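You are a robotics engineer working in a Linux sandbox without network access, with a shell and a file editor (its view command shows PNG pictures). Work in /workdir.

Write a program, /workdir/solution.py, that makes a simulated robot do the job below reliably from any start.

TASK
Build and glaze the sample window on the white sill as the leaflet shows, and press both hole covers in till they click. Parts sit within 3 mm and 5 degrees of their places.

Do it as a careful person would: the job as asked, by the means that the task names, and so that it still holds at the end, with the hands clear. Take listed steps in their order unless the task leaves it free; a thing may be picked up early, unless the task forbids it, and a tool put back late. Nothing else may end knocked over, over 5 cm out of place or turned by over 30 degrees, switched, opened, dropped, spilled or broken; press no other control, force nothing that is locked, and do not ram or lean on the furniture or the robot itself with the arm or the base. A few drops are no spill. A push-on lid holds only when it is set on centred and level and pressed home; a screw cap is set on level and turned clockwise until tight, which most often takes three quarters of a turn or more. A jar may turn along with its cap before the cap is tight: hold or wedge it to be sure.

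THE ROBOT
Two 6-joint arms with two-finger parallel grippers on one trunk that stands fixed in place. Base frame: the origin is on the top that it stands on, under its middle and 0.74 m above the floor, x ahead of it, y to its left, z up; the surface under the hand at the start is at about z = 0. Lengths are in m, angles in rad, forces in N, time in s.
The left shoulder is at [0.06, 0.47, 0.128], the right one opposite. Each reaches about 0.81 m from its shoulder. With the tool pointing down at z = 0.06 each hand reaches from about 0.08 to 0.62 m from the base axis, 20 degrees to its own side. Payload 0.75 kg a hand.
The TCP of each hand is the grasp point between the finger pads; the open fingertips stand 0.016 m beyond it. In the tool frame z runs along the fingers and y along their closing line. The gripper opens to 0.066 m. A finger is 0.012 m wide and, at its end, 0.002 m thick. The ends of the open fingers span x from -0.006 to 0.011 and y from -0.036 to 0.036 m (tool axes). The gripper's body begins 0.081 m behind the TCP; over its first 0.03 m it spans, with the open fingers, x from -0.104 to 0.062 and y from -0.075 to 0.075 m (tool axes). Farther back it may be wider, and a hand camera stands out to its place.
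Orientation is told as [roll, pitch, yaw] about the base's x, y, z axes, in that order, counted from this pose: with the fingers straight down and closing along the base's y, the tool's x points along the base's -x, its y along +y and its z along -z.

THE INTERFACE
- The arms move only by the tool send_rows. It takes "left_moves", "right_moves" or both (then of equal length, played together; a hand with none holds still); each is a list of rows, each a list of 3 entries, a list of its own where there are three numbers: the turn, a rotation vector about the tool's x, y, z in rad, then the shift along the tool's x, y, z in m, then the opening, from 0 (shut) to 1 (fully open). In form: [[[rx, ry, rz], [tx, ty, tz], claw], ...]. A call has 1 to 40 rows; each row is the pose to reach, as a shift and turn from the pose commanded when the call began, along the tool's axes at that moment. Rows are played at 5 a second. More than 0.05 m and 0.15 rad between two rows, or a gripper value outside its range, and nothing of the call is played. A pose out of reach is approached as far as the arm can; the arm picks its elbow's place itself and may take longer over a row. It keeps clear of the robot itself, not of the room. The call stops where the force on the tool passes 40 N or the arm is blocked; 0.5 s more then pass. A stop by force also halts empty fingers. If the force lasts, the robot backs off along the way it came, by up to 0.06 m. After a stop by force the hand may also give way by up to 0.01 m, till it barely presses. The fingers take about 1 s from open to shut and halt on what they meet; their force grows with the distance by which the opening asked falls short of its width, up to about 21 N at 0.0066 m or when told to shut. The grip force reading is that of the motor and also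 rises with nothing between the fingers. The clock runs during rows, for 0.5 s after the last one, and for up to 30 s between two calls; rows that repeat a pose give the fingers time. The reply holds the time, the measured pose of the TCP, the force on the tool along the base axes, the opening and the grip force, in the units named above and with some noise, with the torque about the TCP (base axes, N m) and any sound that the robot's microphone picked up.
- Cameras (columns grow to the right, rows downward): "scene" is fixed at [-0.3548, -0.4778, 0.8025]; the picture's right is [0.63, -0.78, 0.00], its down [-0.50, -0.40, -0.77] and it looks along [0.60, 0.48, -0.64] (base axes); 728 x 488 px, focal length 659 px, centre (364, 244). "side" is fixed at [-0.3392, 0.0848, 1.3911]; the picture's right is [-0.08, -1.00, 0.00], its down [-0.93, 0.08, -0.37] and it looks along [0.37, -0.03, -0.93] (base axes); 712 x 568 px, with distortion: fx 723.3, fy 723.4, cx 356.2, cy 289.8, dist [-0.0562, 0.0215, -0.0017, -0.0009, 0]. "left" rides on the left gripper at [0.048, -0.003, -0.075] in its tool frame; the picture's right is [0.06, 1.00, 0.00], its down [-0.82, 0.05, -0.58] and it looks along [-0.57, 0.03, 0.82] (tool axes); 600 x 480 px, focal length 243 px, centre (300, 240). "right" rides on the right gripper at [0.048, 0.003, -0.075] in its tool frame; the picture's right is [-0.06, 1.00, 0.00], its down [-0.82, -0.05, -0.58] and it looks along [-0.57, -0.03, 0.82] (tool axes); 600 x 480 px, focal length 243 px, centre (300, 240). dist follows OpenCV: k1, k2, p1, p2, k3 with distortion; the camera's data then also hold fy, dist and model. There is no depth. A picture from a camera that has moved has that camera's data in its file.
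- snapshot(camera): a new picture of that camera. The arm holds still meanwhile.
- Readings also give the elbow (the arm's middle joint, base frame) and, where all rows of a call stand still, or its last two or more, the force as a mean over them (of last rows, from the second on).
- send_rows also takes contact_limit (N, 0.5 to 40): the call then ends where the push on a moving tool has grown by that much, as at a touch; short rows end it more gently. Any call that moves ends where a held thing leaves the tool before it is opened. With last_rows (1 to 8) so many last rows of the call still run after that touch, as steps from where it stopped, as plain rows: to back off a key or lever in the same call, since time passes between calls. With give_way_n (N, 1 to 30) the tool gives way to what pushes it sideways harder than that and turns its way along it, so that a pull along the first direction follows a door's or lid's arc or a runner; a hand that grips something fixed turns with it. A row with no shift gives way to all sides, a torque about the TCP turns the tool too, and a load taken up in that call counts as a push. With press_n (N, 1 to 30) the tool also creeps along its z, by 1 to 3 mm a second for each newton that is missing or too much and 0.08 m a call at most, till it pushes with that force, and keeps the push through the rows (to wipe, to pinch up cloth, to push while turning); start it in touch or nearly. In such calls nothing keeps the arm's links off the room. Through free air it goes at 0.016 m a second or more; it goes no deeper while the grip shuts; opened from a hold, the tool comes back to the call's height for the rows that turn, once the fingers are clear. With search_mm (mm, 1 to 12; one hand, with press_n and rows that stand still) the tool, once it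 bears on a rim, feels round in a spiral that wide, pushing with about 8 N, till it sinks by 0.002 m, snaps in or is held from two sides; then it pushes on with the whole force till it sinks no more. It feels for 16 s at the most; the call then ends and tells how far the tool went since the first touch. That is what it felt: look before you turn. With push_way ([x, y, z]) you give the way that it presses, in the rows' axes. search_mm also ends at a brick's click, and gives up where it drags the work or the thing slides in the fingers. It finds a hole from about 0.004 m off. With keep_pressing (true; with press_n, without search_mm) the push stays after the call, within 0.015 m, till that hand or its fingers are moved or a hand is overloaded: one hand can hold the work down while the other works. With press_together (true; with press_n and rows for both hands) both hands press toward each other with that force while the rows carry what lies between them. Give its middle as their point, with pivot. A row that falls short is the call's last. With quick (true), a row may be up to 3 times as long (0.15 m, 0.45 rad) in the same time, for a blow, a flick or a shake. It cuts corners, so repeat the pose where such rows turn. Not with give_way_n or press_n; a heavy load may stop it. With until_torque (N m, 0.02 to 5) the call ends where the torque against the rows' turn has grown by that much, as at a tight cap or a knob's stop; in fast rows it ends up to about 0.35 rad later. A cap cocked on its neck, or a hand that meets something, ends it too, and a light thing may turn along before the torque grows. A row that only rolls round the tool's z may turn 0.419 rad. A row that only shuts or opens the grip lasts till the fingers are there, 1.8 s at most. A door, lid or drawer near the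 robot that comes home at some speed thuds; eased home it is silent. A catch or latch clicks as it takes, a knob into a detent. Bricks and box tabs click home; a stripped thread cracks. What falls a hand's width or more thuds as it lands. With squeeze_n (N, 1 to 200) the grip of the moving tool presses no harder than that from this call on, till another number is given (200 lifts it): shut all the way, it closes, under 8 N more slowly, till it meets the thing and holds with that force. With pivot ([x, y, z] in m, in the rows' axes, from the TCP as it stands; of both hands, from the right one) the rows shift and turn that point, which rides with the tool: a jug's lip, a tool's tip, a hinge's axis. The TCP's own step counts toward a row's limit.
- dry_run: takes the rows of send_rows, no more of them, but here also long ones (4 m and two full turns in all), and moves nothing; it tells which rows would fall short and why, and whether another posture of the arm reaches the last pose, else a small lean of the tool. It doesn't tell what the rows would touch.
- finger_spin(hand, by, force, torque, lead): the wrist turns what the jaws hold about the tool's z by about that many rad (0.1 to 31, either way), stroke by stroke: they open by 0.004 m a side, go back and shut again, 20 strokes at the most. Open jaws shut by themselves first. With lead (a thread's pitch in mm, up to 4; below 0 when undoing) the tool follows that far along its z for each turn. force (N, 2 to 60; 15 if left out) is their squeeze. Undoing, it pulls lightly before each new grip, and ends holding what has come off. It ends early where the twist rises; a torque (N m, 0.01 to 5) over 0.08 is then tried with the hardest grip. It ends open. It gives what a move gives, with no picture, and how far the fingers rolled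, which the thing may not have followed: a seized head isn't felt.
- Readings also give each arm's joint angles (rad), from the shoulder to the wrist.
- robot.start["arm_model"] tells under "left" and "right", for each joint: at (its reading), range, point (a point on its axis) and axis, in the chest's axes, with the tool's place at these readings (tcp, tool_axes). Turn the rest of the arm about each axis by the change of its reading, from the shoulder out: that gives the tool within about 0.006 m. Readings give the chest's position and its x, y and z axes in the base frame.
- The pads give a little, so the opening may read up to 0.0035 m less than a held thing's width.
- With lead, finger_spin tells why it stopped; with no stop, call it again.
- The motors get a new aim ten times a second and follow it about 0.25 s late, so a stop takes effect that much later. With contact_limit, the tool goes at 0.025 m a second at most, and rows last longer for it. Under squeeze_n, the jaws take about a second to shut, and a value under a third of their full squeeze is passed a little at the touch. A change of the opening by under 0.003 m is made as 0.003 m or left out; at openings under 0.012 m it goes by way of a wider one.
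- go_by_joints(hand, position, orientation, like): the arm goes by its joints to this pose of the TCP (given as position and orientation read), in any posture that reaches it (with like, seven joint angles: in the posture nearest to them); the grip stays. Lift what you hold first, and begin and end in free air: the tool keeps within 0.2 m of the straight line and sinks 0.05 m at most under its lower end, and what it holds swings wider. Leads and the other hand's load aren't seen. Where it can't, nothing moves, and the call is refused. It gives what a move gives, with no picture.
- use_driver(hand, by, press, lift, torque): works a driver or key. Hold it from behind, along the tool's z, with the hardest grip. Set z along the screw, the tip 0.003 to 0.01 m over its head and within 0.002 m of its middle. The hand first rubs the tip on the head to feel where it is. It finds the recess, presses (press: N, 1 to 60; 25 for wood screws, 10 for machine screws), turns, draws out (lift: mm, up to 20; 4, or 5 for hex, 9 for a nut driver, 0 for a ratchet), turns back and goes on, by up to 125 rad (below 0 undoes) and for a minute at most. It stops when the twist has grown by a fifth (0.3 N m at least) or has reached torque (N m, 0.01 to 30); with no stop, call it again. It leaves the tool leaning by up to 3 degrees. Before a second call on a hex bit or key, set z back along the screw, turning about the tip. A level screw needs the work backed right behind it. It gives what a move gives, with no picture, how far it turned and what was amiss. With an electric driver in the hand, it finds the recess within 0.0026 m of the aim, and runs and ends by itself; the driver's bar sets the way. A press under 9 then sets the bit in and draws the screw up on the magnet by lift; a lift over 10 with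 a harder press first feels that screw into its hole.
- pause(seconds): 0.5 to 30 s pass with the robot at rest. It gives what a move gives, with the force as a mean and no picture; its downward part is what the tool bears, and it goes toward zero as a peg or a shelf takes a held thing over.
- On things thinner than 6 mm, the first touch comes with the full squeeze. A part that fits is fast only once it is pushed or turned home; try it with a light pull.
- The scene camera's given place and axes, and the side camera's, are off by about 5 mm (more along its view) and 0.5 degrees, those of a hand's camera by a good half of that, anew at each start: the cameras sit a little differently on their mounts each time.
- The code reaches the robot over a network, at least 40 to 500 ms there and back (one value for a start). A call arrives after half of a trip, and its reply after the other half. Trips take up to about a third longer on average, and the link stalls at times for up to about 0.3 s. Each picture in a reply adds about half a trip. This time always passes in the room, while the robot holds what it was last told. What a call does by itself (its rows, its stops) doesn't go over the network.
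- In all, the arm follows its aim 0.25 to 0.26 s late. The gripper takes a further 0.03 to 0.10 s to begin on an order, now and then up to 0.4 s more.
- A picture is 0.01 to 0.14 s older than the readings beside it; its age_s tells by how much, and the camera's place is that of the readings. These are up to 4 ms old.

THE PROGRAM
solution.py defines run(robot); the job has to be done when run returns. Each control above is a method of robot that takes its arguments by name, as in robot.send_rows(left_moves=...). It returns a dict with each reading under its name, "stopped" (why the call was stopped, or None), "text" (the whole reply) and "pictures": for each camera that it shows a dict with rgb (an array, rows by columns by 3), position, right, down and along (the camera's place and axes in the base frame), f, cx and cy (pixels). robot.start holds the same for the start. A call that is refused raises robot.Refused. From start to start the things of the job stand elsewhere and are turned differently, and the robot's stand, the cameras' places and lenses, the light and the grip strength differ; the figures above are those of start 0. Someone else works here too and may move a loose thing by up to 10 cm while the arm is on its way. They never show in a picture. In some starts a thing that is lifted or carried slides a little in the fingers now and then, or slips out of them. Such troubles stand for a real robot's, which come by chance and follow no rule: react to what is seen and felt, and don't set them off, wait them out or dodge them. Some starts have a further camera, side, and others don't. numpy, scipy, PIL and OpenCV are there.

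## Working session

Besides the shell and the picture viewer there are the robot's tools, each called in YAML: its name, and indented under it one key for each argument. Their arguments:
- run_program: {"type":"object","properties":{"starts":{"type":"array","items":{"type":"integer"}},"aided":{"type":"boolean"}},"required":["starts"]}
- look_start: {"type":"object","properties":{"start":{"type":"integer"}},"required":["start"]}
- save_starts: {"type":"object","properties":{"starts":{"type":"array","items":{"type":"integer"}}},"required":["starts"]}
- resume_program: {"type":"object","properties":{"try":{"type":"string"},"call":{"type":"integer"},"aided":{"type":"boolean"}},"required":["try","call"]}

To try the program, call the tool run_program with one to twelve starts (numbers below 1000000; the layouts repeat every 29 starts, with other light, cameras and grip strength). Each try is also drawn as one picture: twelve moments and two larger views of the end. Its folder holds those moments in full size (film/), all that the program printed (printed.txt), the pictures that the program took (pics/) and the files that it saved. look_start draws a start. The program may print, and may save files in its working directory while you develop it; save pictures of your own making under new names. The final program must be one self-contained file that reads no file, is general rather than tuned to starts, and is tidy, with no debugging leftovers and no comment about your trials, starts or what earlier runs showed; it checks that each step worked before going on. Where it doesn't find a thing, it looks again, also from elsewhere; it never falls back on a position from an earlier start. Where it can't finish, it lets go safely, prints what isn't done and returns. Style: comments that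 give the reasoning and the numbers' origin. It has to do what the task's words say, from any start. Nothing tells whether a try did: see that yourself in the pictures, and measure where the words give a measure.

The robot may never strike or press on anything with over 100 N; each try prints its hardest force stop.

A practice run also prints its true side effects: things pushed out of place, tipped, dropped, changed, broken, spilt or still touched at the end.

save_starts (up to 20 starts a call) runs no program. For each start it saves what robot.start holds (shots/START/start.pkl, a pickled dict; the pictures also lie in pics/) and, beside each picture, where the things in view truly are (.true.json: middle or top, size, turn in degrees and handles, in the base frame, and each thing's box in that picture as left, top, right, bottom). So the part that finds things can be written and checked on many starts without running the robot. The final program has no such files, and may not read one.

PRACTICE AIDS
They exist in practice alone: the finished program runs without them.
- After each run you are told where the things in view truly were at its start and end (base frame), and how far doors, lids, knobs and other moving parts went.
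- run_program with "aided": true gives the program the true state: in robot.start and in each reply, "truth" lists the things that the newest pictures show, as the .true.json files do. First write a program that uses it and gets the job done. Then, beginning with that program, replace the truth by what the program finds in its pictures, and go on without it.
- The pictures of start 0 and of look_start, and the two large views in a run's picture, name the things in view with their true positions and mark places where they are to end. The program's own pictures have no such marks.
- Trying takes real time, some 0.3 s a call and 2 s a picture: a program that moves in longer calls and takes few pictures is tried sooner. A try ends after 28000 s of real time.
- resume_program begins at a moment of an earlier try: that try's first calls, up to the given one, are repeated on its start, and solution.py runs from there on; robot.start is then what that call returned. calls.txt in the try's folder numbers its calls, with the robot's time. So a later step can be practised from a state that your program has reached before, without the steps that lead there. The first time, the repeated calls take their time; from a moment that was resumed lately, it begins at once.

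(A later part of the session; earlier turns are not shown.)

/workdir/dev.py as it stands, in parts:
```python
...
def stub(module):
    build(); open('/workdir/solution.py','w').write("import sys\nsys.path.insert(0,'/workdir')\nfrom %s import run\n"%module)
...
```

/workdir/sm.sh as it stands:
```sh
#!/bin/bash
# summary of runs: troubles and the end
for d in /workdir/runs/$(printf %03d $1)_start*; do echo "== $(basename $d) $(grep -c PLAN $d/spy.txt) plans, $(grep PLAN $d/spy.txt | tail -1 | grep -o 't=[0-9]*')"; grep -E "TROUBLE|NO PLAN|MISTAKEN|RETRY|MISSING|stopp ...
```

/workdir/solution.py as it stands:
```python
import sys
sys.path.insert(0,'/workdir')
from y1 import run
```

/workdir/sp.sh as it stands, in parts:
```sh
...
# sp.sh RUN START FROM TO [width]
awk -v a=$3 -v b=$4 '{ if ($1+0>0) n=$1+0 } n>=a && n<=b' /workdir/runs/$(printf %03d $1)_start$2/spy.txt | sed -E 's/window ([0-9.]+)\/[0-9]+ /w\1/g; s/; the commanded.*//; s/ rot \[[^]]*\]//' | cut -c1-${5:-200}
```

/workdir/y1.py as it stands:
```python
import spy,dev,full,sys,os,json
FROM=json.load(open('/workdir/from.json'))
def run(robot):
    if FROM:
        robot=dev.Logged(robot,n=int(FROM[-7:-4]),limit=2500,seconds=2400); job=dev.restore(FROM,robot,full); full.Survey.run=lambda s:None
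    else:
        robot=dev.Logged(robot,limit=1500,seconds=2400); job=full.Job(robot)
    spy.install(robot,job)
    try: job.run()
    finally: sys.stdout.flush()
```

```bash
cd /workdir && echo null > from.json; cat runs/049_start141/spy.txt | sed -E 's/window ([0-9.]+)\/[0-9]+ /w\1/g; s/; the commanded.*//; s/ rot \[[^]]*\]//' | cut -c1-200 | head -45; ./sm.sh 49
```

```text
  815 l to [371. 322. 180.]  
  817 l to [368. 323. 181.]  
  819 l to [366. 318. 184.]  
820 search 3 views 0s: green p MISSING
  821 l to [404. 430.  75.]  
  822 _loose green  0.90/94 [0.7 1.0 -1.0 -0.2 0.0 0.1] 
  823 l dz -12.2 miss [-0.1 -1.1 0.9] Fz -6  
  824 l dz -7.5 miss [0.1 -0.1 0.3] Fz -5  
  825 l dz -5.0 miss [-0.2 -0.9 -0.1] Fz -5  
  826 _loose green  0.92/111 [-0.1 -0.3 -0.2 0.0 0.1 0.0] 
  828 grip 0.0 -> 5.6 moved [0.1 -0.3 0.1] 
  829 l dz 0.0 miss [0.1 -0.0 -0.0] Fz 0  
  830 l dz -1.0 miss [0.4 -0.2 1.5] Fz -4  
  831 l dz -2.5 miss [0.9 0.5 0.1] Fz -7  
  832 l dz -1.1 miss [1.3 0.9 0.1] Fz -8  
  833 l dz -1.1 miss [1.3 0.8 -0.3] Fz -7  
  834 l dz -3.7 miss [1.5 0.3 0.7] Fz 3  
  836 grip 20.6 -> 20.5 moved [0.0 0.0 0.1] 
  837 l dz 27.5 miss [0.0 -0.8 -0.6] Fz -7  
  838 l to [373. 328. 183.]  
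  840 l to [368. 324. 181.]  
  842 l to [368. 321. 185.]  
843 search 3 views 0s: green p [369 321  54] up1.0
843 PLAN green pane left from [369. 321.  54.] tilt -0/-0 w 6 pad [0.0 0.0 62.0] cost 0.0 direct (0s, t=50)
  844 l to [370. 322. 127.]  
  845 _loose green  0.82/135 [0.1 0.5 -0.9 -0.0 0.0 -0.1] 
  846 l dz -26.8 miss [0.8 -0.4 0.4] Fz 5  
  847 l dz -14.4 miss [0.1 -0.1 0.0] Fz 5  
  848 l dz -10.0 miss [0.2 -0.1 0.0] Fz 4  
  849 _loose green  0.90/244 [0.5 -3.0 1.9 -0.1 0.0 -0.1] 
  851 grip 0.0 -> 5.6 moved [-0.0 0.2 -0.2] 
  852 l dz 35.0 miss [-1.9 2.0 -2.4] Fz -9  
  853 l to [338.  68. 265.]  
  854 r to [219.  55. 221.]  
  856 held w0.90[0.5 0.3 -1.0] w0.80[-2.3 -1.8 -1.1] green  0.90/252 [-2.8 0.1 -8.3 0.3 -0.2 0.1] slid [-2.8 1.7 -0.2] AT [-0.1 2.2 151.3 0.0 -1.1 0.4] TRUE [ -1   1 151] t1
  857 l dz -37.0 miss [1.4 2.5 -2.1] Fz 6  
  859 held w0.86[0.4 0.2 -1.0] w0.80[-2.4 -1.7 -1.1] green  0.85/248 [0.8 0.1 -0.0 0.0 -0.1 -0.1] slid [0.8 -0.0 -0.1] AT [1.2 2.0 112.2 0.3 0.6 0.1] TRUE [  2   1 112] t0
  860 l dz 2.0 miss [0.1 1.3 -0.1] Fz 4  
  861 l dz -12.9 miss [0.4 -0.1 0.3] Fz 4  
  862 l dz -0.2 miss [0.0 0.4 0.3] Fz 4  
  863 l dz -13.1 miss [0.6 0.3 1.2] Fz -6  
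  865 held w0.89[0.2 0.0 -1.1] w0.79[-2.8 -1.2 -0.8] green  0.84/258 [0.4 -0.0 0.4 0.2 -0.2 -0.1] slid [0.3 0.4 -0.2] AT [1.1 1.8 89.2 -0.3 -0.5 -0.2] TRUE [ 1  2 89] t1
  866 l dz -73.2 miss [-0.2 -0.2 1.1] Fz 2  
  868 held w0.77[0.5 -0.3 -0.7] w0.80[-2.3 -1.3 -1.2] green  0.78/238 [-0.5 0.1 -0.7 0.2 0.3 0.1] slid [-0.5 -0.7 0.3] AT [-0.6 0.3 17.5 -0.5 -0.1 -0.3] TRUE [-1  0 17] t0
  869 l dz -19.5 miss [0.5 -0.1 2.6] Fz 5  
== 049_start141 6 plans, t=246
820 search 3 views 0s: green p MISSING
```

```bash
cd /workdir && echo '{"seed":2,"gone":[0.01,0.09]}' > drops3.json; python -c "import dev; dev.stub('y3')"; cat solution.py; awk 'length>120' full.py | wc -l
```

```text
import sys
sys.path.insert(0,'/workdir')
from y3 import run
1
```

run_program:
  starts: [145,146,147,148,149,150]
  aided: true

```text
start 145: the program ran to its end; ended at 1097 s after 436 calls; force stops 0; side effects: none; picture: runs/050_start145/film.png
truly, at the start (base frame, m): frame spigot middle [0.417, 0.017, 0.023], turned -64.0 degrees; white window stile middle [0.268, -0.239, 0.052], turned -155.0 degrees; frame spigot middle [0.034, 0.094, 0.023], turned 165.0 degrees; white window mullion middle [0.334, -0.336, 0.052], turned 20.0 degrees; frame spigot middle [0.357, -0.102, 0.023], turned -64.0 degrees; white window stile middle [0.355, -0.404, 0.052], turned -111.0 degrees; blue setting block middle [0.085, 0.094, 0.009], turned 15.0 degrees; blue setting block middle [0.122, 0.264, 0.009], turned -21.0 degrees; blue setting block middle [0.186, 0.384, 0.009], turned 89.0 degrees; blue setting block middle [0.369, 0.104, 0.009], turned -86.0 degrees; green tinted pane middle [0.321, 0.415, 0.055], turned -90.0 degrees; blue tinted pane middle [0.381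, 0.415, 0.055], turned -90.0 degrees; white head rail middle [0.164, 0.041, 0.019], turned -92.0 degrees; black hole cover middle [0.502, -0.301, 0.008], turned 136.0 degrees; black hole cover middle [0.271, -0.403, 0.008], turned 27.0 degrees; leaflet middle [0.566, 0.071, 0.133], turned -90.0 degrees
truly, at the end (base frame, m): frame spigot middle [0.291, 0.07, 0.043], turned -90.0 degrees; white window stile middle [0.292, 0.244, 0.092], turned -90.0 degrees; frame spigot middle [0.291, 0.248, 0.043], turned -90.0 degrees; white window mullion middle [0.292, 0.07, 0.092], turned -90.0 degrees; frame spigot middle [0.291, -0.108, 0.043], turned 90.0 degrees; white window stile middle [0.291, -0.104, 0.092], turned 90.0 degrees; blue setting block middle [0.291, -0.057, 0.044], turned 90.0 degrees; blue setting block middle [0.291, 0.121, 0.044], turned 90.0 degrees; blue setting block middle [0.291, 0.196, 0.044], turned 90.0 degrees; blue setting block middle [0.291, 0.017, 0.044], turned 90.0 degrees; green tinted pane middle [0.35, 0.415, 0.067], turned -90.0 degrees; blue tinted pane middle [0.383, 0.415, 0.055], turned -90.0 degrees; white head rail middle [0.164, 0.041, 0.019], turned -92.0 degrees; black hole cover middle [0.502, -0.301, 0.008], turned 136.0 degrees; black hole cover middle [0.271, -0.403, 0.008], turned 27.0 degrees
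green pane: let fall
green pane: no hand can bring it to its place
green pane: no hand can bring it to its place
green pane: no hand can bring it to its place
green pane: no hand can bring it to its place
green pane: no hand can bring it to its place
green pane: no hand can bring it to its place
green pane: no hand can bring it to its place
green pane: no hand can bring it to its place
green pane: no hand can bring it to its place
green pane: no hand can bring it to its place
green pane: no hand can bring it to its place
Stopped: Hopeless('the green pane could not be seated')
Not done: green pane, blue pane, head rail, left hole cover, right hole cover

start 146: the program ran to its end; ended at 1312 s after 730 calls; force stops 1, the hardest at 53 N; side effects: none; picture: runs/050_start146/film.png
truly, at the start (base frame, m): frame spigot middle [0.484, -0.149, 0.023], turned 140.0 degrees; white window stile middle [0.439, 0.007, 0.052], turned -113.0 degrees; frame spigot middle [0.294, -0.27, 0.023], turned 11.0 degrees; white window mullion middle [0.112, 0.103, 0.052], turned -136.0 degrees; white window stile middle [0.454, -0.276, 0.052], turned -69.0 degrees; blue setting block middle [0.162, 0.283, 0.009], turned -40.0 degrees; blue setting block middle [0.281, 0.158, 0.009], turned 106.0 degrees; blue setting block middle [0.267, 0.105, 0.009], turned 62.0 degrees; blue setting block middle [0.43, -0.063, 0.009], turned -174.0 degrees; green tinted pane middle [0.371, 0.365, 0.055], turned -90.0 degrees; blue tinted pane middle [0.431, 0.365, 0.055], turned -90.0 degrees; white head rail middle [0.213, 0.039, 0.019], turned -91.0 degrees; black hole cover middle [0.274, -0.046, 0.008], turned -149.0 degrees; black hole cover middle [0.474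, -0.071, 0.008], turned 98.0 degrees; leaflet middle [0.617, -0.04, 0.133], turned -89.0 degrees
truly, at the end (base frame, m): frame spigot middle [0.341, 0.198, 0.043], turned 90.0 degrees; white window stile middle [0.342, 0.193, 0.092], turned -90.0 degrees; frame spigot middle [0.341, 0.02, 0.043], turned 90.0 degrees; white window mullion middle [0.342, 0.019, 0.092], turned 90.0 degrees; white window stile middle [0.341, -0.154, 0.092], turned 90.0 degrees; blue setting block middle [0.342, 0.146, 0.044], turned 90.0 degrees; blue setting block middle [0.341, 0.071, 0.044], turned -90.0 degrees; blue setting block middle [0.341, -0.032, 0.044], turned -90.0 degrees; blue setting block middle [0.341, -0.106, 0.044], turned 90.0 degrees; green tinted pane middle [0.342, 0.109, 0.092], turned -90.0 degrees; blue tinted pane middle [0.342, -0.069, 0.092], turned 90.0 degrees; white head rail middle [0.342, 0.02, 0.148], turned 90.0 degrees; black hole cover middle [0.342, 0.198, 0.167], turned -137.0 degrees; black hole cover middle [0.341, -0.158, 0.167], turned 17.0 degrees
setting block 1: the setting block is not where it was
green pane: let fall
right hole cover: stopped in row 31 (right hand): the force on the tool passed its limit at 53 N (the readings are from after the stop); the commanded pose is now the measured one
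The window is built and both covers have clicked.

start 147: the program ran to its end; ended at 944 s after 553 calls; force stops 0; side effects: none; picture: runs/050_start147/film.png
truly, at the start (base frame, m): frame spigot middle [0.332, -0.378, 0.023], turned 0.0 degrees; white window stile middle [0.254, -0.316, 0.052], turned 171.0 degrees; frame spigot middle [0.401, -0.427, 0.023], turned -91.0 degrees; white window mullion middle [0.333, -0.465, 0.052], turned 160.0 degrees; frame spigot middle [0.079, -0.217, 0.023], turned -49.0 degrees; white window stile middle [0.399, -0.326, 0.052], turned -8.0 degrees; blue setting block middle [0.079, 0.234, 0.009], turned 170.0 degrees; blue setting block middle [0.208, 0.221, 0.009], turned 152.0 degrees; blue setting block middle [0.368, 0.193, 0.009], turned 37.0 degrees; blue setting block middle [0.577, 0.282, 0.009], turned 134.0 degrees; green tinted pane middle [0.321, 0.315, 0.055], turned -90.0 degrees; blue tinted pane middle [0.381, 0.315, 0.055], turned -90.0 degrees; white head rail middle [0.17, -0.049, 0.019], turned -92.0 degrees; black hole cover middle [0.238, -0.39, 0.008], turned -17.0 degrees; black hole cover middle [0.06, -0.132, 0.008], turned -62.0 degrees; leaflet middle [0.572, 0.003, 0.133], turned -90.0 degrees
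truly, at the end (base frame, m): frame spigot middle [0.291, -0.03, 0.043], turned -90.0 degrees; white window stile middle [0.292, 0.144, 0.092], turned -90.0 degrees; frame spigot middle [0.291, -0.208, 0.043], turned -90.0 degrees; white window mullion middle [0.292, -0.03, 0.092], turned -90.0 degrees; frame spigot middle [0.291, 0.148, 0.043], turned 90.0 degrees; white window stile middle [0.291, -0.204, 0.092], turned 90.0 degrees; blue setting block middle [0.291, 0.022, 0.044], turned -90.0 degrees; blue setting block middle [0.291, -0.082, 0.044], turned 90.0 degrees; blue setting block middle [0.291, -0.156, 0.044], turned -90.0 degrees; blue setting block middle [0.292, 0.096, 0.044], turned 90.0 degrees; green tinted pane middle [0.292, 0.06, 0.092], turned 90.0 degrees; blue tinted pane middle [0.292, -0.12, 0.092], turned -90.0 degrees; white head rail middle [0.292, -0.03, 0.148], turned 90.0 degrees; black hole cover middle [0.292, -0.208, 0.167], turned -42.0 degrees; black hole cover middle [0.292, 0.148, 0.167], turned 64.0 degrees
green pane: let fall
blue pane: the blue pane is not where it was
The window is built and both covers have clicked.

start 148: the program ran to its end; ended at 1009 s after 637 calls; force stops 0; side effects: none; picture: runs/050_start148/film.png
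truly, at the start (base frame, m): frame spigot middle [0.241, -0.238, 0.023], turned 121.0 degrees; white window stile middle [0.344, -0.331, 0.052], turned 7.0 degrees; frame spigot middle [0.347, -0.179, 0.023], turned -140.0 degrees; white window mullion middle [0.259, -0.451, 0.052], turned 91.0 degrees; frame spigot middle [0.025, -0.227, 0.023], turned -122.0 degrees; white window stile middle [-0.008, -0.338, 0.052], turned -160.0 degrees; blue setting block middle [0.478, 0.491, 0.009], turned -5.0 degrees; blue setting block middle [0.151, 0.313, 0.009], turned 163.0 degrees; blue setting block middle [0.394, 0.183, 0.009], turned -70.0 degrees; blue setting block middle [0.402, 0.077, 0.009], turned -93.0 degrees; green tinted pane middle [0.321, 0.415, 0.055], turned -90.0 degrees; blue tinted pane middle [0.381, 0.415, 0.055], turned -90.0 degrees; white head rail middle [0.178, 0.058, 0.019], turned 100.0 degrees; black hole cover middle [0.308, -0.236, 0.008], turned -147.0 degrees; black hole cover middle [0.246, -0.309, 0.008], turned 71.0 degrees; leaflet middle [0.543, 0.062, 0.133], turned -89.0 degrees
truly, at the end (base frame, m): frame spigot middle [0.291, -0.108, 0.043], turned -90.0 degrees; white window stile middle [0.292, 0.244, 0.092], turned -90.0 degrees; frame spigot middle [0.291, 0.248, 0.043], turned -90.0 degrees; white window mullion middle [0.291, 0.07, 0.092], turned -90.0 degrees; frame spigot middle [0.291, 0.07, 0.043], turned 90.0 degrees; white window stile middle [0.291, -0.104, 0.092], turned 90.0 degrees; blue setting block middle [0.292, 0.196, 0.044], turned 90.0 degrees; blue setting block middle [0.292, 0.121, 0.044], turned -90.0 degrees; blue setting block middle [0.291, 0.017, 0.044], turned -90.0 degrees; blue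 setting block middle [0.291, -0.057, 0.044], turned -90.0 degrees; green tinted pane middle [0.292, 0.16, 0.092], turned -90.0 degrees; blue tinted pane middle [0.292, -0.019, 0.092], turned 90.0 degrees; white head rail middle [0.291, 0.07, 0.148], turned 90.0 degrees; black hole cover middle [0.291, 0.248, 0.167], turned -101.0 degrees; black hole cover middle [0.291, -0.108, 0.167], turned -180.0 degrees
setting block 3: the setting block is not where it was
green pane: let fall
green pane: the green pane is not where it was
The window is built and both covers have clicked.

start 149: the program ran to its end; ended at 939 s after 679 calls; force stops 0; side effects: none; picture: runs/050_start149/film.png
truly, at the start (base frame, m): frame spigot middle [0.497, -0.313, 0.023], turned -10.0 degrees; white window stile middle [0.179, -0.307, 0.052], turned 35.0 degrees; frame spigot middle [0.276, -0.393, 0.023], turned -55.0 degrees; white window mullion middle [0.445, 0.097, 0.052], turned -48.0 degrees; frame spigot middle [0.448, -0.126, 0.023], turned 109.0 degrees; white window stile middle [0.175, -0.005, 0.052], turned 0.0 degrees; blue setting block middle [0.124, 0.353, 0.009], turned 162.0 degrees; blue setting block middle [0.233, 0.117, 0.009], turned 78.0 degrees; blue setting block middle [0.094, 0.266, 0.009], turned -109.0 degrees; blue setting block middle [0.143, 0.282, 0.009], turned 116.0 degrees; green tinted pane middle [0.371, 0.365, 0.055], turned -90.0 degrees; blue tinted pane middle [0.431, 0.365, 0.055], turned -90.0 degrees; white head rail middle [0.107, -0.044, 0.019], turned -93.0 degrees; black hole cover middle [0.211, -0.179, 0.008], turned -33.0 degrees; black hole cover middle [0.298, -0.3, 0.008], turned 44.0 degrees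; leaflet middle [0.615, 0.02, 0.133], turned -90.0 degrees
truly, at the end (base frame, m): frame spigot middle [0.341, 0.02, 0.043], turned -90.0 degrees; white window stile middle [0.342, -0.153, 0.092], turned 90.0 degrees; frame spigot middle [0.341, -0.158, 0.043], turned 90.0 degrees; white window mullion middle [0.341, 0.02, 0.092], turned -90.0 degrees; frame spigot middle [0.341, 0.198, 0.043], turned 90.0 degrees; white window stile middle [0.342, 0.193, 0.092], turned -90.0 degrees; blue setting block middle [0.341, 0.146, 0.044], turned -90.0 degrees; blue setting block middle [0.341, -0.106, 0.044], turned -90.0 degrees; blue setting block middle [0.341, -0.033, 0.044], turned 90.0 degrees; blue setting block middle [0.341, 0.072, 0.044], turned -90.0 degrees; green tinted pane middle [0.341, 0.108, 0.092], turned -90.0 degrees; blue tinted pane middle [0.342, -0.069, 0.092], turned -90.0 degrees; white head rail middle [0.342, 0.02, 0.148], turned 90.0 degrees; black hole cover middle [0.342, 0.198, 0.167], turned 97.0 degrees; black hole cover middle [0.342, -0.158, 0.167], turned 177.0 degrees
green pane: let fall
The window is built and both covers have clicked.

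start 150: the program ran to its end; ended at 1097 s after 598 calls; force stops 0; side effects: none; picture: runs/050_start150/film.png
truly, at the start (base frame, m): frame spigot middle [0.28, -0.116, 0.023], turned -44.0 degrees; white window stile middle [0.301, -0.341, 0.052], turned -5.0 degrees; frame spigot middle [0.125, -0.221, 0.023], turned -159.0 degrees; white window mullion middle [0.125, -0.321, 0.052], turned -80.0 degrees; frame spigot middle [0.425, -0.079, 0.023], turned -130.0 degrees; white window stile middle [0.429, -0.366, 0.052], turned 23.0 degrees; blue setting block middle [0.055, 0.283, 0.009], turned 139.0 degrees; blue setting block middle [0.549, 0.275, 0.009], turned -95.0 degrees; blue setting block middle [0.429, 0.108, 0.009], turned -31.0 degrees; blue setting block middle [0.268, -0.012, 0.009], turned -41.0 degrees; green tinted pane middle [0.371, 0.315, 0.055], turned -90.0 degrees; blue tinted pane middle [0.431, 0.315, 0.055], turned -90.0 degrees; white head rail middle [0.197, 0.046, 0.019], turned -87.0 degrees; black hole cover middle [0.539, -0.327, 0.008], turned -151.0 degrees; black hole cover middle [0.361, -0.334, 0.008], turned -104.0 degrees; leaflet middle [0.617, -0.012, 0.133], turned -91.0 degrees
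truly, at the end (base frame, m): frame spigot middle [0.341, -0.03, 0.043], turned 90.0 degrees; white window stile middle [0.342, 0.143, 0.092], turned -90.0 degrees; frame spigot middle [0.341, -0.208, 0.043], turned -90.0 degrees; white window mullion middle [0.341, -0.031, 0.092], turned 90.0 degrees; frame spigot middle [0.341, 0.148, 0.043], turned -90.0 degrees; white window stile middle [0.341, -0.204, 0.092], turned 90.0 degrees; blue setting block middle [0.341, 0.095, 0.044], turned -90.0 degrees; blue setting block middle [0.341, 0.022, 0.044], turned -91.0 degrees; blue setting block middle [0.341, -0.082, 0.044], turned 90.0 degrees; blue setting block middle [0.341, -0.156, 0.044], turned -90.0 degrees; green tinted pane middle [0.342, 0.059, 0.092], turned 90.0 degrees; blue tinted pane middle [0.342, -0.121, 0.092], turned -90.0 degrees; white head rail middle [0.342, -0.031, 0.148], turned -90.0 degrees; black hole cover middle [0.342, 0.147, 0.167], turned -49.0 degrees; black hole cover middle [0.342, -0.209, 0.167], turned 0.0 degrees
green pane: let fall
green pane: no hand can bring it to its place
The window is built and both covers have clicked.
```

```bash
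cd /workdir && ./sm.sh 50 160 14; ls runs/050_start145/m*.pkl runs/050_start150/m*.pkl; n=$(grep -n "stopped" runs/050_start146/spy.txt | head -1 | cut -d: -f1); sed -n "$((n-28)),$((n+40))p" runs/050_start146/spy.txt | sed -E 's/window ([0-9.]+)\/[0-9]+ /w\1/g; s/; the commanded.*//; s/ rot \[[^]]*\]//' | cut -c1-220
```

```text
== 050_start145 12 plans, t=499
369 TROUBLE let fall
375 search 3 views 0s: green p MISSING
375 TROUBLE no hand can bring it to its place
381 search 3 views 0s: green p MISSING
381 TROUBLE no hand can bring it to its place
387 search 3 views 0s: green p MISSING
387 TROUBLE no hand can bring it to its place
393 search 3 views 0s: green p MISSING
393 TROUBLE no hand can bring it to its place
399 search 3 views 0s: green p MISSING
399 TROUBLE no hand can bring it to its place
405 search 3 views 0s: green p MISSING
405 TROUBLE no hand can bring it to its place
411 search 3 views 0s: green p MISSING
== 050_start146 19 plans, t=884
114 RETRY middle spigot [0.5 0.2 18.1 -0.3 0.1 -0.3]
181 RETRY right spigot [-0.0 -0.2 17.3 -0.1 0.1 -0.2]
197 TROUBLE the setting block is not where it was
333 RETRY setting block 1 [2.9 -1.0 4.7 -0.8 -0.9 -0.8]
483 RETRY mullion [2.0 -1.8 26.9 -0.3 -0.4 0.1]
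512 TROUBLE let fall
632 RETRY left hole cover [0.8 -0.3 3.4 -0.2 -0.5 0.2]
643 RETRY left hole cover [2.7 -1.6 3.4 -0.6 -1.2 0.0]
  686 r stir miss [-1.5 0.5 5.2] Fz 2  stopped in row 31 (right hand): the force on the tool passed its limit at 53 N (the readings are from after the stop); th
686 TROUBLE stopped in row 31 (right hand): the force on the tool passed its limit at 53 N (the readings are from after the stop); the commanded pose is now the
== 050_start147 18 plans, t=709
329 TROUBLE let fall
335 search 3 views 0s: green p MISSING
401 TROUBLE the blue pane is not where it was
== 050_start148 21 plans, t=776
233 TROUBLE the setting block is not where it was
419 TROUBLE let fall
425 search 3 views 0s: green p MISSING
427 TROUBLE the green pane is not where it was
433 search 3 views 0s: green p MISSING
== 050_start149 19 plans, t=682
92 RETRY left spigot [-0.4 0.1 12.4 6.4 0.2 -0.0]
504 TROUBLE let fall
== 050_start150 19 plans, t=786
192 RETRY setting block 2 [1.6 -1.4 5.8 -0.4 -1.0 -0.2]
378 TROUBLE let fall
384 search 3 views 0s: green p MISSING
384 TROUBLE no hand can bring it to its place
390 search 3 views 0s: green p MISSING
runs/050_start145/m369.pkl
runs/050_start145/m375.pkl
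runs/050_start145/m381.pkl
runs/050_start145/m387.pkl
runs/050_start145/m393.pkl
runs/050_start145/m399.pkl
runs/050_start145/m405.pkl
runs/050_start145/m411.pkl
runs/050_start145/m417.pkl
runs/050_start145/m423.pkl
runs/050_start145/m429.pkl
runs/050_start150/m378.pkl
runs/050_start150/m384.pkl
runs/050_start150/m407.pkl
  657 l to [336. 188. 260.]  
  660 grip 0.0 -> 0.0 moved [0.6 -0.6 0.2] 
  662 l dz -51.5 miss [0.6 -0.6 1.8] Fz 4  
  663 l dz -12.8 miss [0.6 0.5 -0.8] Fz 4  
  664 l dz -8.2 miss [0.8 -0.2 2.4] Fz 14  
  665 l dz -5.4 miss [1.0 -0.4 5.3] Fz 16  
  666 l dz -8.3 miss [1.8 -0.0 7.7] Fz 20 heard=snap 
  667 l dz 35.3 miss [-1.1 0.2 -0.6] Fz -4  
  truth [0.342, 0.198, 0.168] yaw -137.0 tilt 0 [0.16, 0.176]
667 PLAN right hole cover right from [476. -74.   8.] tilt -8/-8 w 21 pad [0.0 0.0 14.0] cost 0.5 direct (2s, t=850)
  668 l to [343. 449. 291.]  
  669 r to [468. -69.  79.]  
  670 _loose hole c 0.92/21 [-0.1 -0.3 -0.1 0.0 -0.0 0.0] 
  671 r dz -31.0 miss [2.5 -1.5 -1.4] Fz 4  
  672 r dz -12.5 miss [1.1 -0.1 -0.7] Fz 4  
  673 r dz -9.2 miss [-1.7 -2.2 -3.7] Fz 1  
  674 r dz 3.7 miss [2.4 0.9 6.2] Fz -2  
  675 r dz -6.2 miss [0.8 1.1 3.6] Fz 2  
  676 r dz -3.6 miss [-0.6 -1.7 -2.3] Fz -0  
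  677 _loose hole c 0.78/36 [0.0 -0.2 -0.2 0.0 -0.0 0.2] 
  679 grip 0.0 -> 19.6 moved [-0.0 0.1 -0.2] 
  680 r dz 15.0 miss [-0.5 -0.7 -1.2] Fz -7  
  681 r to [ 348. -161.  218.]  
  682 held w0.84[1.2 -0.7 -0.3] hole c 0.93/23 [0.1 0.0 -0.1 0.0 -0.1 0.0] slid [0.1 -0.2 -0.1] AT [2.4 0.5 36.8 -0.3 -0.4 -0.2] TRUE [ 4 -1 36] t1
682 INTRUSION 1.6
  683 r dz -17.8 miss [-0.8 -0.6 -1.7] Fz 4  
  684 held w0.83[1.0 -0.4 -0.0] hole c 0.93/23 [0.2 0.0 -0.2 0.0 -0.2 -0.0] slid [0.2 -0.2 -0.2] AT [-0.8 -0.9 17.3 0.1 -0.4 0.1] TRUE [ 1 -2 17] t1
  685 r dz -8.3 miss [-0.6 0.8 -0.1] Fz 5  
  686 r stir miss [-1.5 0.5 5.2] Fz 2  stopped in row 31 (right hand): the force on the tool passed its limit at 53 N (the readings are from after the stop)
686 TROUBLE stopped in row 31 (right hand): the force on the tool passed its limit at 53 N (the readings are from after the stop)
  687 r to [ 213. -148.   58.]  
  688 held hole c 0.98/24 [0.3 -0.0 0.6 -0.0 0.0 -0.0] slid [0.3 0.5 0.0]
  689 r dz -17.4 miss [0.8 -0.7 1.5] Fz 5  
  690 r dz -11.5 miss [-0.6 -0.5 0.1] Fz 4  
  691 r dz -9.1 miss [-0.5 -0.4 1.5] Fz 10  
  693 grip 34.6 -> 34.4 moved [-0.1 0.1 0.1] 
  694 r dz 44.7 miss [-0.2 -1.1 -1.0] Fz -8  
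  695 _loose hole c 0.94/24 [-0.4 0.0 -0.0 0.0 -0.0 -0.3] 
695 PLAN right hole cover right from [ 210. -150.    8.] tilt 0/0 w 21 pad [0.0 0.0 14.0] cost 0.5 direct (1s, t=884)
  696 r to [ 212. -148.   77.]  
  697 _loose hole c 0.90/20 [0.1 0.3 -0.3 -0.0 0.0 -0.4] 
  698 r dz -29.1 miss [0.2 -0.6 -1.3] Fz 5  
  699 r dz -12.7 miss [-0.6 -0.9 0.1] Fz 5  
  700 r dz -10.1 miss [-0.5 -0.9 0.9] Fz 4  
  701 _loose hole c 0.91/40 [0.1 -0.1 0.0 -0.0 0.0 0.7] 
  703 grip 0.0 -> 19.6 moved [0.2 -0.5 -1.1] 
  704 r dz 15.0 miss [-0.6 -1.4 -0.6] Fz -6  
  706 r to [ 337. -162.  221.]  
  707 held w0.75[0.2 -0.8 -0.5] hole c 0.96/25 [0.2 -0.0 -0.3 0.0 -0.1 0.0] slid [0.2 -0.3 -0.1] AT [-1.8 0.3 38.2 -0.3 -0.1 -0.0] TRUE [-2 -1 38] t0
  708 r dz -19.2 miss [-0.0 0.1 -2.4] Fz 4  
  709 held w0.69[0.0 -0.8 -0.6] hole c 0.92/23 [0.1 -0.0 -0.2 -0.0 -0.1 0.0] slid [0.1 -0.2 -0.1] AT [0.2 0.1 16.9 0.1 -0.0 0.2] TRUE [ 0 -1 16] t0
  710 r dz -7.9 miss [0.5 0.1 2.0] Fz 5  
  711 r stir miss [-0.1 0.7 1.3] Fz -3  
  712 held w0.67[0.2 -0.4 -0.1] hole c 0.91/23 [0.1 0.0 -0.2 0.0 -0.1 -0.0] slid [0.1 -0.2 -0.1] AT [-0.1 0.4 0.5 0.2 -0.2 -0.1] TRUE [ 0 -1  0] t0
  713 r dz -2.5 miss [0.3 0.9 2.2] Fz 10  
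  714 held w0.68[0.3 -0.5 0.1] hole c 0.95/24 [0.0 -0.0 -0.1 0.0 -0.1 -0.0] slid [0.0 -0.1 -0.1] AT [0.2 1.0 0.1 0.3 -0.3 -0.0] TRUE [0 0 0] t1
  716 grip 32.6 -> 32.4 moved [0.1 0.0 0.2] 
  717 r dz 45.0 miss [-0.2 0.0 1.4] Fz -6  
  718 seated w0.75[0.5 -0.5 -0.3] hole c 0.81/26 [-0.3 0.2 -0.5 -0.0 -0.0 0.0] 
  720 grip 0.0 -> 0.0 moved [-0.5 -0.7 0.7] 
  722 r dz -20.8 miss [-0.1 -0.5 0.6] Fz 5  
  723 r dz -11.6 miss [-0.2 -0.6 -0.5] Fz 5  
  724 r dz -8.5 miss [0.5 0.4 1.9] Fz 10  
  725 r dz -4.9 miss [0.6 0.4 4.9] Fz 11  
  726 r dz -7.9 miss [1.0 0.6 7.7] Fz 17  
  727 r dz -10.7 miss [1.4 0.6 10.6] Fz 20  
  728 r dz -13.6 miss [2.2 -0.1 13.0] Fz 25 heard=snap 
  729 r dz 36.0 miss [-1.4 1.0 -2.6] Fz -6  
  truth [0.341, -0.158, 0.168] yaw 17.0 tilt 0 [0.16, 0.176]
```

```bash
cd /workdir && sed -n 330,410p src/90_hands.py; cat src/80_plan.py; awk 'length>120' full.py
```

```text
        along, heard = arm.pose()[:3, 1] * [1, 1, 0], self.room.link.clicks
        for across, on in ((0, 0), (0, 0), (1.5, 0), (-1.5, 0), (0, 1.3), (0, -1.3), (3, 0), (-3, 0)):
            is_in = insertion.attempt((across * np.cross(along, Z) + on * along) * MM)
            if is_in or (thing.shape is COVER and self.room.link.clicks > heard):
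                self.let_go(arm, place.spare)
                return self.check_seated(arm, thing, seat, place, insertion.watched)
            insertion.draw_back()
        raise Trouble(f'the {place.name} does not go in')

    def check_seated(self, arm, thing, seat, place, watched):
        sights = self.sights(arm, apply(seat, [0, 0, place.entry]), watched)
        frame = shift(*apply(seat, thing.shape.middle))
        fits = (fit_edges(thing.shape, shift(z=up * MM) @ seat, sights, frame,
                          [1.2 * MM, 1.2 * MM, 2 * MM, 0.01, 0.01, 0.01], (8, 6, 4, 3, 2), self.opaque(thing))
                for up in (0, 4, 8))
        # It was felt to be down, so a higher pose has to fit clearly better.
        fit = best_of(fits, lambda some: some.merit - 0.08 * ramp(offset(some.pose, seat)[2], 2 * MM, 4 * MM), 0.7)[0]
        miss = offset(fit.pose, seat)
        if fit.merit < 0.4:
            thing.lose()
            raise Trouble(f'the {place.name} does not show in its place')
        thing.pose = fit.pose
        # What is down in its seat can't be far aside, so 2 mm of that are granted to the camera.
        if miss[2] > 2.7 * MM or norm(miss[:2]) > 4.5 * MM or norm(miss[3:5]) > 4 * DEG:
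            raise Trouble(f'the {place.name} does not sit right')
        thing.pose = seat

    def press(self, arm, place, heard):
        """Push a cover home with the shut fingertips, a little harder each time, till there have
        been more clicks than heard. The soft arm presses with about 2 N for each millimetre
        that it is aimed too deep. A slanting hand presses with less and drags the rail aside, so
        it is first brought as near upright as its reach allows."""
        room, top = self.room, apply(self.jig.pose @ place.pose, [0, 0, COVER_TOP * MM])
        for attempt in range(3):
            if room.link.clicks > heard:
                return
            if attempt or arm.pose()[2, 2] > -np.cos(15 * DEG):
                arm = min(room.arms, key=lambda some: norm(some.shoulder - top))
                room.park(room.other(arm))
                if not room.look_at(arm, top, 0.16 + 0.02 * attempt, but=room.things):
                    continue
            arm.grip(0)
            aim = apply(inverse(self.see_window(arm.look(), top)), top)
            tool = shift(*(aim - apply(arm.pose(), TIPS))) @ arm.pose()
            for height in (0.018, 0.007):
                self.move(arm, shift(z=height) @ tool)
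            for depth in np.arange(0.002, 0.033, 0.003):
                if arm.glide(shift(z=-depth) @ tool, pace=0.005, free=False) or room.link.clicks > heard:
                    break
            self.move(arm, shift(z=0.035) @ tool)
        if room.link.clicks == heard:
            raise Trouble('it does not click')

    def fit_cover(self, arm, seat, place):
        """Once a cover has clicked it is home, whatever goes wrong after that. It must not be
        pulled at again, since the rail would come up with it."""
        link, thing, heard = self.room.link, arm.holding, self.room.link.clicks
        try:
            self.seat(arm, seat, place)
            self.press(arm, place, heard)
        except Trouble:
            if link.clicks == heard:
                raise
            if arm.holding:
                self.let_go(arm, place.spare)
        thing.pose = seat

    def recover(self, arm):
        """After a step went wrong: end with the hand empty."""
        thing = arm.holding
        if thing and arm.gap < 3 * MM:
            thing.pose = arm.pose() @ thing.in_hand
            thing.lose()
            arm.holding = thing.in_hand = None
        elif thing:
            pose = resting_place(self.room, arm)
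            if pose is None:
                raise Hopeless(f'there is no room to set the {thing.shape.name} down')
            self.set_down(arm, pose)


# ---------------------------------------------------------------------------
# Choosing how to carry a part
# ---------------------------------------------------------------------------

BACK_OFF = 0.045        # a grasp is begun and ended this far back along the fingers
SPARE = 0.014           # how much wider than a part the fingers open
X, Y, Z = np.eye(3)
SLIDE = np.stack(grid((-33, 28), (-78, -39, 0, 39, 78), (-108, -73)), 1) * MM


class Grasps:
    """The ways to hold a shape: tool poses in its frame, with their widths and costs.

    A family is a closing line, the width along it, and places (mm) for the pads with a cost
    each. The hand may come from any side round the closing line, either way round."""

    def __init__(self, shape, *families):
        rows = []
        for line, width, places in families:
            first = np.cross(line, Z) if abs(line[2]) < 0.5 else X
            for angle, sign, (*place, cost) in itertools.product(np.arange(0, 360, 7.5) * DEG, (-1, 1), places):
                ahead = np.cos(angle) * first + np.sin(angle) * np.cross(line, first)
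                tool = np.eye(4)
                tool[:3, :3] = np.stack([np.cross(sign * line, ahead), sign * line, ahead], 1)
                tool[:3, 3] = np.array(place) * MM - tool[:3, :3] @ PAD
                rows.append((tool, width * MM, cost))
        tools, widths, costs = map(np.array, zip(*rows))
        local = apply(inverse(tools), shape.skin)
        local[..., 1] = np.abs(local[..., 1])
        keep = box_distance(local, BODY_BOXES) > 0.003
        self.tools, self.widths, self.costs = tools[keep], widths[keep], costs[keep]


def post_grasps(shape):
    """Across the flat sides; over the grooves' lips only if the post lies on a flat side."""
    middle, width = shape.middle[0] / MM, (shape.high[0] - shape.low[0]) / MM
    return Grasps(shape, (Y, 36, [(0, 0, 66, 0), (0, 0, 86, 1), (0, 0, 52, 1)]),
                  (X, width, [(middle, y, z, 2) for y in (-9, 9) for z in (52, 84)]))


GRASPS = {
    SPIGOT: Grasps(SPIGOT, (X, 16, [(0, y, z, 0.1 * abs(y)) for y in (-6, 0, 6) for z in (16, 30)]),
                   (Y, 28, [(x, 0, z, 0.25 * abs(x)) for x in (-4, 0, 4) for z in (16, 30)])),
    BLOCK: Grasps(BLOCK, (X, 26, [(0, y, z, cost) for y in (-5.5, 5.5) for z, cost in ((13, 0), (6, 1))]),
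                  (Y, 22, [(0, 0, 5, 2), (-7, 0, 10, 2), (7, 0, 10, 2), (0, 0, 12, 2)])),
    STILE: post_grasps(STILE), MULLION: post_grasps(MULLION),
    RAIL: Grasps(RAIL, (Y, 36, [(0, 0, 23.5, 0)]), (Z, 37, [(0, 0, 18.5, 3)])),
    COVER: Grasps(COVER, (X, 21, [(0, 0, 14, 0), (0, 0, 12, 0.5), (0, 0, 5, 3)])),
}
for pane in PANES:
    GRASPS[pane] = Grasps(pane, (Y, 5.5, [(x, 0, z, 0.02 * abs(x) + cost) for x in (-14, 0, 14)
                                          for z, cost in ((62, 0), (84, 1))]))
# A pane that leans on something leaves a finger room only at its ends, well below its prop.
END_GRASPS = Grasps(GREEN_PANE, (Y, 5.5, [(x, 0, z, 0) for x in (-64, 64) for z in (28, 36, 44)]))


def symmetries(shape):
    """The turns that leave a part the same, as far as they give the hand new ways to take it."""
    angles = {STILE: [0], COVER: range(0, 180, 15)}.get(shape, [0, 180])
    turns = turn(2, np.array(angles) * DEG)
    if shape is SPIGOT:
        turns = np.vstack([turns, shift(z=shape.high[2]) @ turn(0, np.pi) @ turns])
    return turns


class Stop:
    """Poses where a part could be taken or left, and what each grasp would cost there.

    rise is how far it has to go straight up to be free. costs[arm, pose, grasp] holds what
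    reach and tilt tell at once; exact() adds the costly check that the hand keeps margin from
    the things around."""

    def __init__(self, room, thing, grasps, poses, rise, spare=SPARE, wanted=None, failed=(), margin=-0.5 * MM):
        self.room, self.grasps, self.poses, self.rise, self.spare = room, grasps, np.array(poses), rise, spare
        self.points, self.margin = room.obstacles(thing), margin
        self.known = {}
        self.costs = np.full((2, len(self.poses), len(self.grasps.tools)), np.inf, np.float32)
        upright = self.poses[:, 2, :3] @ -self.grasps.tools[:, :3, 2].T
        for a, arm in enumerate(room.arms):
            i, k = np.nonzero((upright > np.cos(70 * DEG)) & (True if wanted is None else wanted[a]))
            tools = self.poses[i] @ self.grasps.tools[k]
            joints = arm.solve(self.way(tools))
            ok = in_range(joints).all(0)
            ok[ok] = hand_height(tools[ok], 0.03) > 1.5 * MM
            # The robot keeps the fingers' slide about 0.1 m off the arm's own upright axis.
            from_foot = norm(apply(tools, SLIDE)[..., :2] - arm.shoulder[:2]).min(-1)
            ok &= from_foot > 0.085
            # A nearly straight elbow and a joint near its stop both follow small steps poorly.
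            tilt = np.arccos(np.minimum(upright[i, k], 1))
            cost = (tilt ** 2 + 3 * tilt ** 4 + 2 * np.maximum(0.85 - joints[..., 2].min(0), 0)
                    + 2 * np.maximum(0.25 - np.minimum(joints - JOINT_LOW, JOINT_HIGH - joints).min((0, 2)), 0)
                    + ramp(from_foot, 0.115, 0.085))
            for tool in [tool for by, tool in failed if by is arm]:
                cost += 2 * ramp((tools[:, :3, :3] * tool[:3, :3]).sum((1, 2)), 2.7, 3)      # within 30 degrees
            self.costs[a, i[ok], k[ok]] = cost[ok]
        self.rough = self.costs.min(1)

    def way(self, tools):
        return np.array([tools, tools @ shift(z=-BACK_OFF), shift(z=self.rise) @ tools])

    def exact(self, a, i, k):
        if (a, i, k) not in self.known:
            arm, ends = self.room.arms[a], self.way(self.poses[i] @ self.grasps.tools[k])
            tools = np.vstack([ends, (ends[0] + ends[1:]) / 2])
            room = self.room.clearance(arm, arm.solve(tools), self.points, self.grasps.widths[k] + self.spare)
            crowding = ramp(room, 0.02, 0).sum() * 0.3
            # A fingertip's corner fits between the points that stand for the window, so that is checked apart.
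            free = (room.min() > self.margin and self.room.intrusion(ends[0], self.grasps.widths[k]) < MM
                    and arm.allowed(ends[0]))
            self.known[a, i, k] = self.costs[a, i, k] + crowding if free else np.inf
        return self.known[a, i, k]

    def best(self, a, k):
        """The pose that suits this arm and grasp best, and its exact cost."""
        index, cost = cheapest(self.costs[a, :, k], lambda i: self.exact(a, i, k), 12)
        return (self.poses[index[0]] if index else None), cost

    def usable(self, count, also=0.0):
        """For each arm and grasp, the exact cost at its best pose; only the count cheapest
        of each arm are worked out, and the others read infinite."""
        out = np.full(self.rough.shape, np.inf)
        for a, rough in enumerate(self.rough + self.grasps.costs + also):
            for k in np.argsort(rough)[:min(np.isfinite(rough).sum(), 12 * count)]:
                out[a, k] = self.best(a, k)[1] + self.grasps.costs[k]
                if np.isfinite(out[a]).sum() >= count:
                    break
        return out


def cheapest(rough, exact, patience):
    """The index with the least exact cost, trying them by their rough cost, which is never more."""
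    best, least = None, np.inf
    for flat in np.argsort(rough, axis=None)[:patience]:
        index = np.unravel_index(flat, rough.shape)
        if rough[index] >= least:
            break
        cost = exact(*index)
        if cost < least:
            best, least = index, cost
    return best, least


def free_poses(room, thing, rest):
    """Poses on the table with room all round, where both arms can get, and what their crowding costs."""
    spots = grid(np.arange(0.09, 0.5, 0.03), np.arange(-0.36, 0.361, 0.03), np.arange(0, 360, 30) * DEG)
    poses = flat_pose(*spots) @ rest
    outline = apply(poses, box_skin(np.stack([thing.shape.low, thing.shape.high], 1), 0.05))
    points = room.obstacles(thing)
    gaps = cKDTree(points[points[:, 2] < 0.2, :2]).query(outline[..., :2])[0].min(1)
    return poses[gaps > 0.02], 1.5 * ramp(gaps[gaps > 0.02], 0.07, 0.02)


def resting_place(room, arm):
    """Where the hand can set down what it holds, the way it holds it now; None if nowhere.
    Fingers that reach below the part have to let it go a little above the table."""
    thing, a = arm.holding, room.arms.index(arm)
    grasp = types.SimpleNamespace(tools=inverse(thing.in_hand)[None], widths=[arm.gap])
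    for rest, lift in itertools.product(RESTS[thing.shape], (0, 0.004, 0.009)):
        poses, crowded = free_poses(room, thing, shift(z=lift) @ rest)
        table = Stop(room, thing, grasp, poses, 0.015)
        extra = crowded + 3 * norm(poses[:, :2, 3] - arm.pose()[:2, 3])
        best, _ = cheapest(table.costs[a, :, 0] + extra, lambda i: table.exact(a, i, 0) + extra[i], 80)
        if best:
            return poses[best[0]]
    return None


def plan_shove(room, thing):
    """An arm, and the tool poses by which its shut fingertips push a part 7 cm clear of what
    it lies against; None if there is no such way."""
    points, outline = room.obstacles(thing), apply(thing.pose, thing.shape.corners) - thing.middle()
    sides, fores, rolls = grid([-0.4, 0, 0.4], [-0.4, 0, 0.4], np.arange(4) * np.pi / 2)
    options = []
    for heading in turn(2, np.arange(0, 360, 15) * DEG):
        way = heading[:3, 0]
        gaps = part_clearance(thing.shape, shift(*np.outer(way, np.arange(8) * 0.01)) @ thing.pose, points)
        if gaps.min() < min(gaps[0], 0) - 2 * MM or gaps[-1] < gaps[0] + 0.005:
            continue
        tips = thing.middle() + way * ((outline @ way).min() - 0.014) + Z * (outline[:, 2].min() + 0.008)
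        starts = shift(*tips) @ heading @ turn(0, sides) @ turn(1, fores) @ turn(2, rolls) @ TOOL_DOWN @ shift(*-TIPS)
        steps = shift(*(np.outer(way, [0, 0, 0.04, 0.08, 0.07]) + np.outer(Z, [0.05, 0, 0, 0, 0.05])))
        costs = sides ** 2 + fores ** 2 + 2 * ramp(gaps[-1], 0.03, 0)
        options += [(cost, arm, steps @ start) for cost, start in zip(costs, starts) for arm in room.arms]
    fresh = ((arm, tools) for _, arm, tools in sorted(options, key=lambda option: option[0])
             if not any(by is arm and np.allclose(tool, tools[0], atol=0.2) for by, tool in thing.failed))
    clear = ((arm, tools) for arm, tools in fresh if in_range(arm.solve(tools)).all()
             and room.clearance(arm, arm.solve(tools), points, 0.0).min() > 0)
    return next(((arm, tools) for arm, tools in itertools.islice(clear, 60)
                 if arm.allowed(tools[1]) and arm.allowed(tools[3])), None)


class Carry:
    """One arm takes the part, seen as standing at start, with grasp and leaves it at pose.
    place is set if that is its seat."""

    def __init__(self, planner, a, k, pose, cost, place=None):
        self.thing, self.arm = planner.thing, planner.room.arms[a]
        self.grasp, self.width = planner.grasps.tools[k], planner.grasps.widths[k]
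        self.start, self.rise = planner.start.best(a, k)[0], planner.start.rise
        self.pose, self.cost, self.place = pose, cost, place


class Planner:
    """The next carry that brings a part nearer to its place."""

    def __init__(self, room, thing, place, seat):
        self.room, self.thing, self.place = room, thing, place
        self.grasps = GRASPS[thing.shape]
        rise = 0.035 if thing.shape in PANES else 0.015
        if norm(thing.middle() - apply(seat, thing.shape.middle)) < 0.03:
            rise = place.entry + 0.01       # it already sits in its place, but badly
        self.start = Stop(room, thing, self.grasps, thing.pose @ symmetries(thing.shape), rise, failed=thing.failed)
        seats = seat @ symmetries(COVER) if thing.shape is COVER else [seat]
        self.goal = Stop(room, thing, self.grasps, seats, place.entry + 0.01, place.spare)

    def direct(self):
        start, goal, own = self.start, self.goal, self.grasps.costs
        best, cost = cheapest(start.rough + goal.rough + own,
                              lambda a, k: start.best(a, k)[1] + goal.best(a, k)[1] + own[k], 250)
        return best and Carry(self, *best, goal.best(*best)[0], cost, self.place)

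    def by_the_table(self, rest, onward=True):
        """Set the part down on that rest; if onward, where the same or the other hand can then
        take it as its place needs."""
        poses, crowded = free_poses(self.room, self.thing, rest)
        tilts = np.arccos(np.clip(rest[2, :3] @ -self.grasps.tools[:, :3, 2].T, -1, 1))
        legs = [stop.usable(count, 3 * tilts ** 4) for stop, count in ((self.start, 14), (self.goal, 8))[:1 + onward]]
        table = Stop(self.room, self.thing, self.grasps, poses, 0.015, wanted=np.isfinite(legs).any(0))
        rough = [table.costs + leg[:, None] for leg in legs]

        def leg(n, i):
            return cheapest(rough[n][:, i], lambda a, k: table.exact(a, i, k) + legs[n][a, k], 6)

        best, cost = cheapest(sum(costs.min((0, 2), initial=np.inf) for costs in rough) + crowded,
                              lambda i: sum(leg(n, i)[1] for n in range(len(legs))) + crowded[i], 80)
        # Each further carry takes time and may drop the part.
        return best and Carry(self, *leg(0, best[0])[0], poses[best[0]], cost + (1.5 if onward else 10))

    def choose(self):
        """None if there is no way."""
        shape, carries = self.thing.shape, [self.direct()]
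        # A pane stands on the bare table only as long as nothing touches it, so that is a last resort.
        if not carries[0] or (carries[0].cost > 2.2 and shape not in PANES):
            carries.append(self.by_the_table(RESTS[shape][0]))
        # Else bring a fallen part nearer to upright, or at least to where there is room to do so.
        upright = self.start.poses[:, 2, 2].max()
        for rest in sorted(RESTS[shape], key=lambda pose: -pose[2, 2]):
            if not any(carries) and upright < 0.9 and rest[2, 2] > upright - 0.3:
                carries.append(self.by_the_table(rest, onward=False))
        return min(filter(None, carries), key=lambda carry: carry.cost, default=None)


def is_leaning(thing):
    return thing.shape in PANES and thing.pose[2, 2] < np.cos(10 * DEG)


def upright_on_foot(pose):
    return shift(*pose[:3, 3]) @ turn(2, yaw_of(pose))


class Righting(Planner):
    """The carry that turns a leaning pane upright on its foot. The margin keeps the thin
    fingertips from passing between the points that stand for its prop."""

    def __init__(self, room, thing):
        self.room, self.thing, self.place, self.grasps = room, thing, None, END_GRASPS
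        self.start, self.goal = (Stop(room, thing, END_GRASPS, [pose], 0, failed=thing.failed, margin=2.5 * MM)
                                 for pose in (thing.pose, upright_on_foot(thing.pose)))
                box_distance(apply(inverse(pose), middle), other.bulk) > 0.02 for other, pose in known if other in PANES)
```

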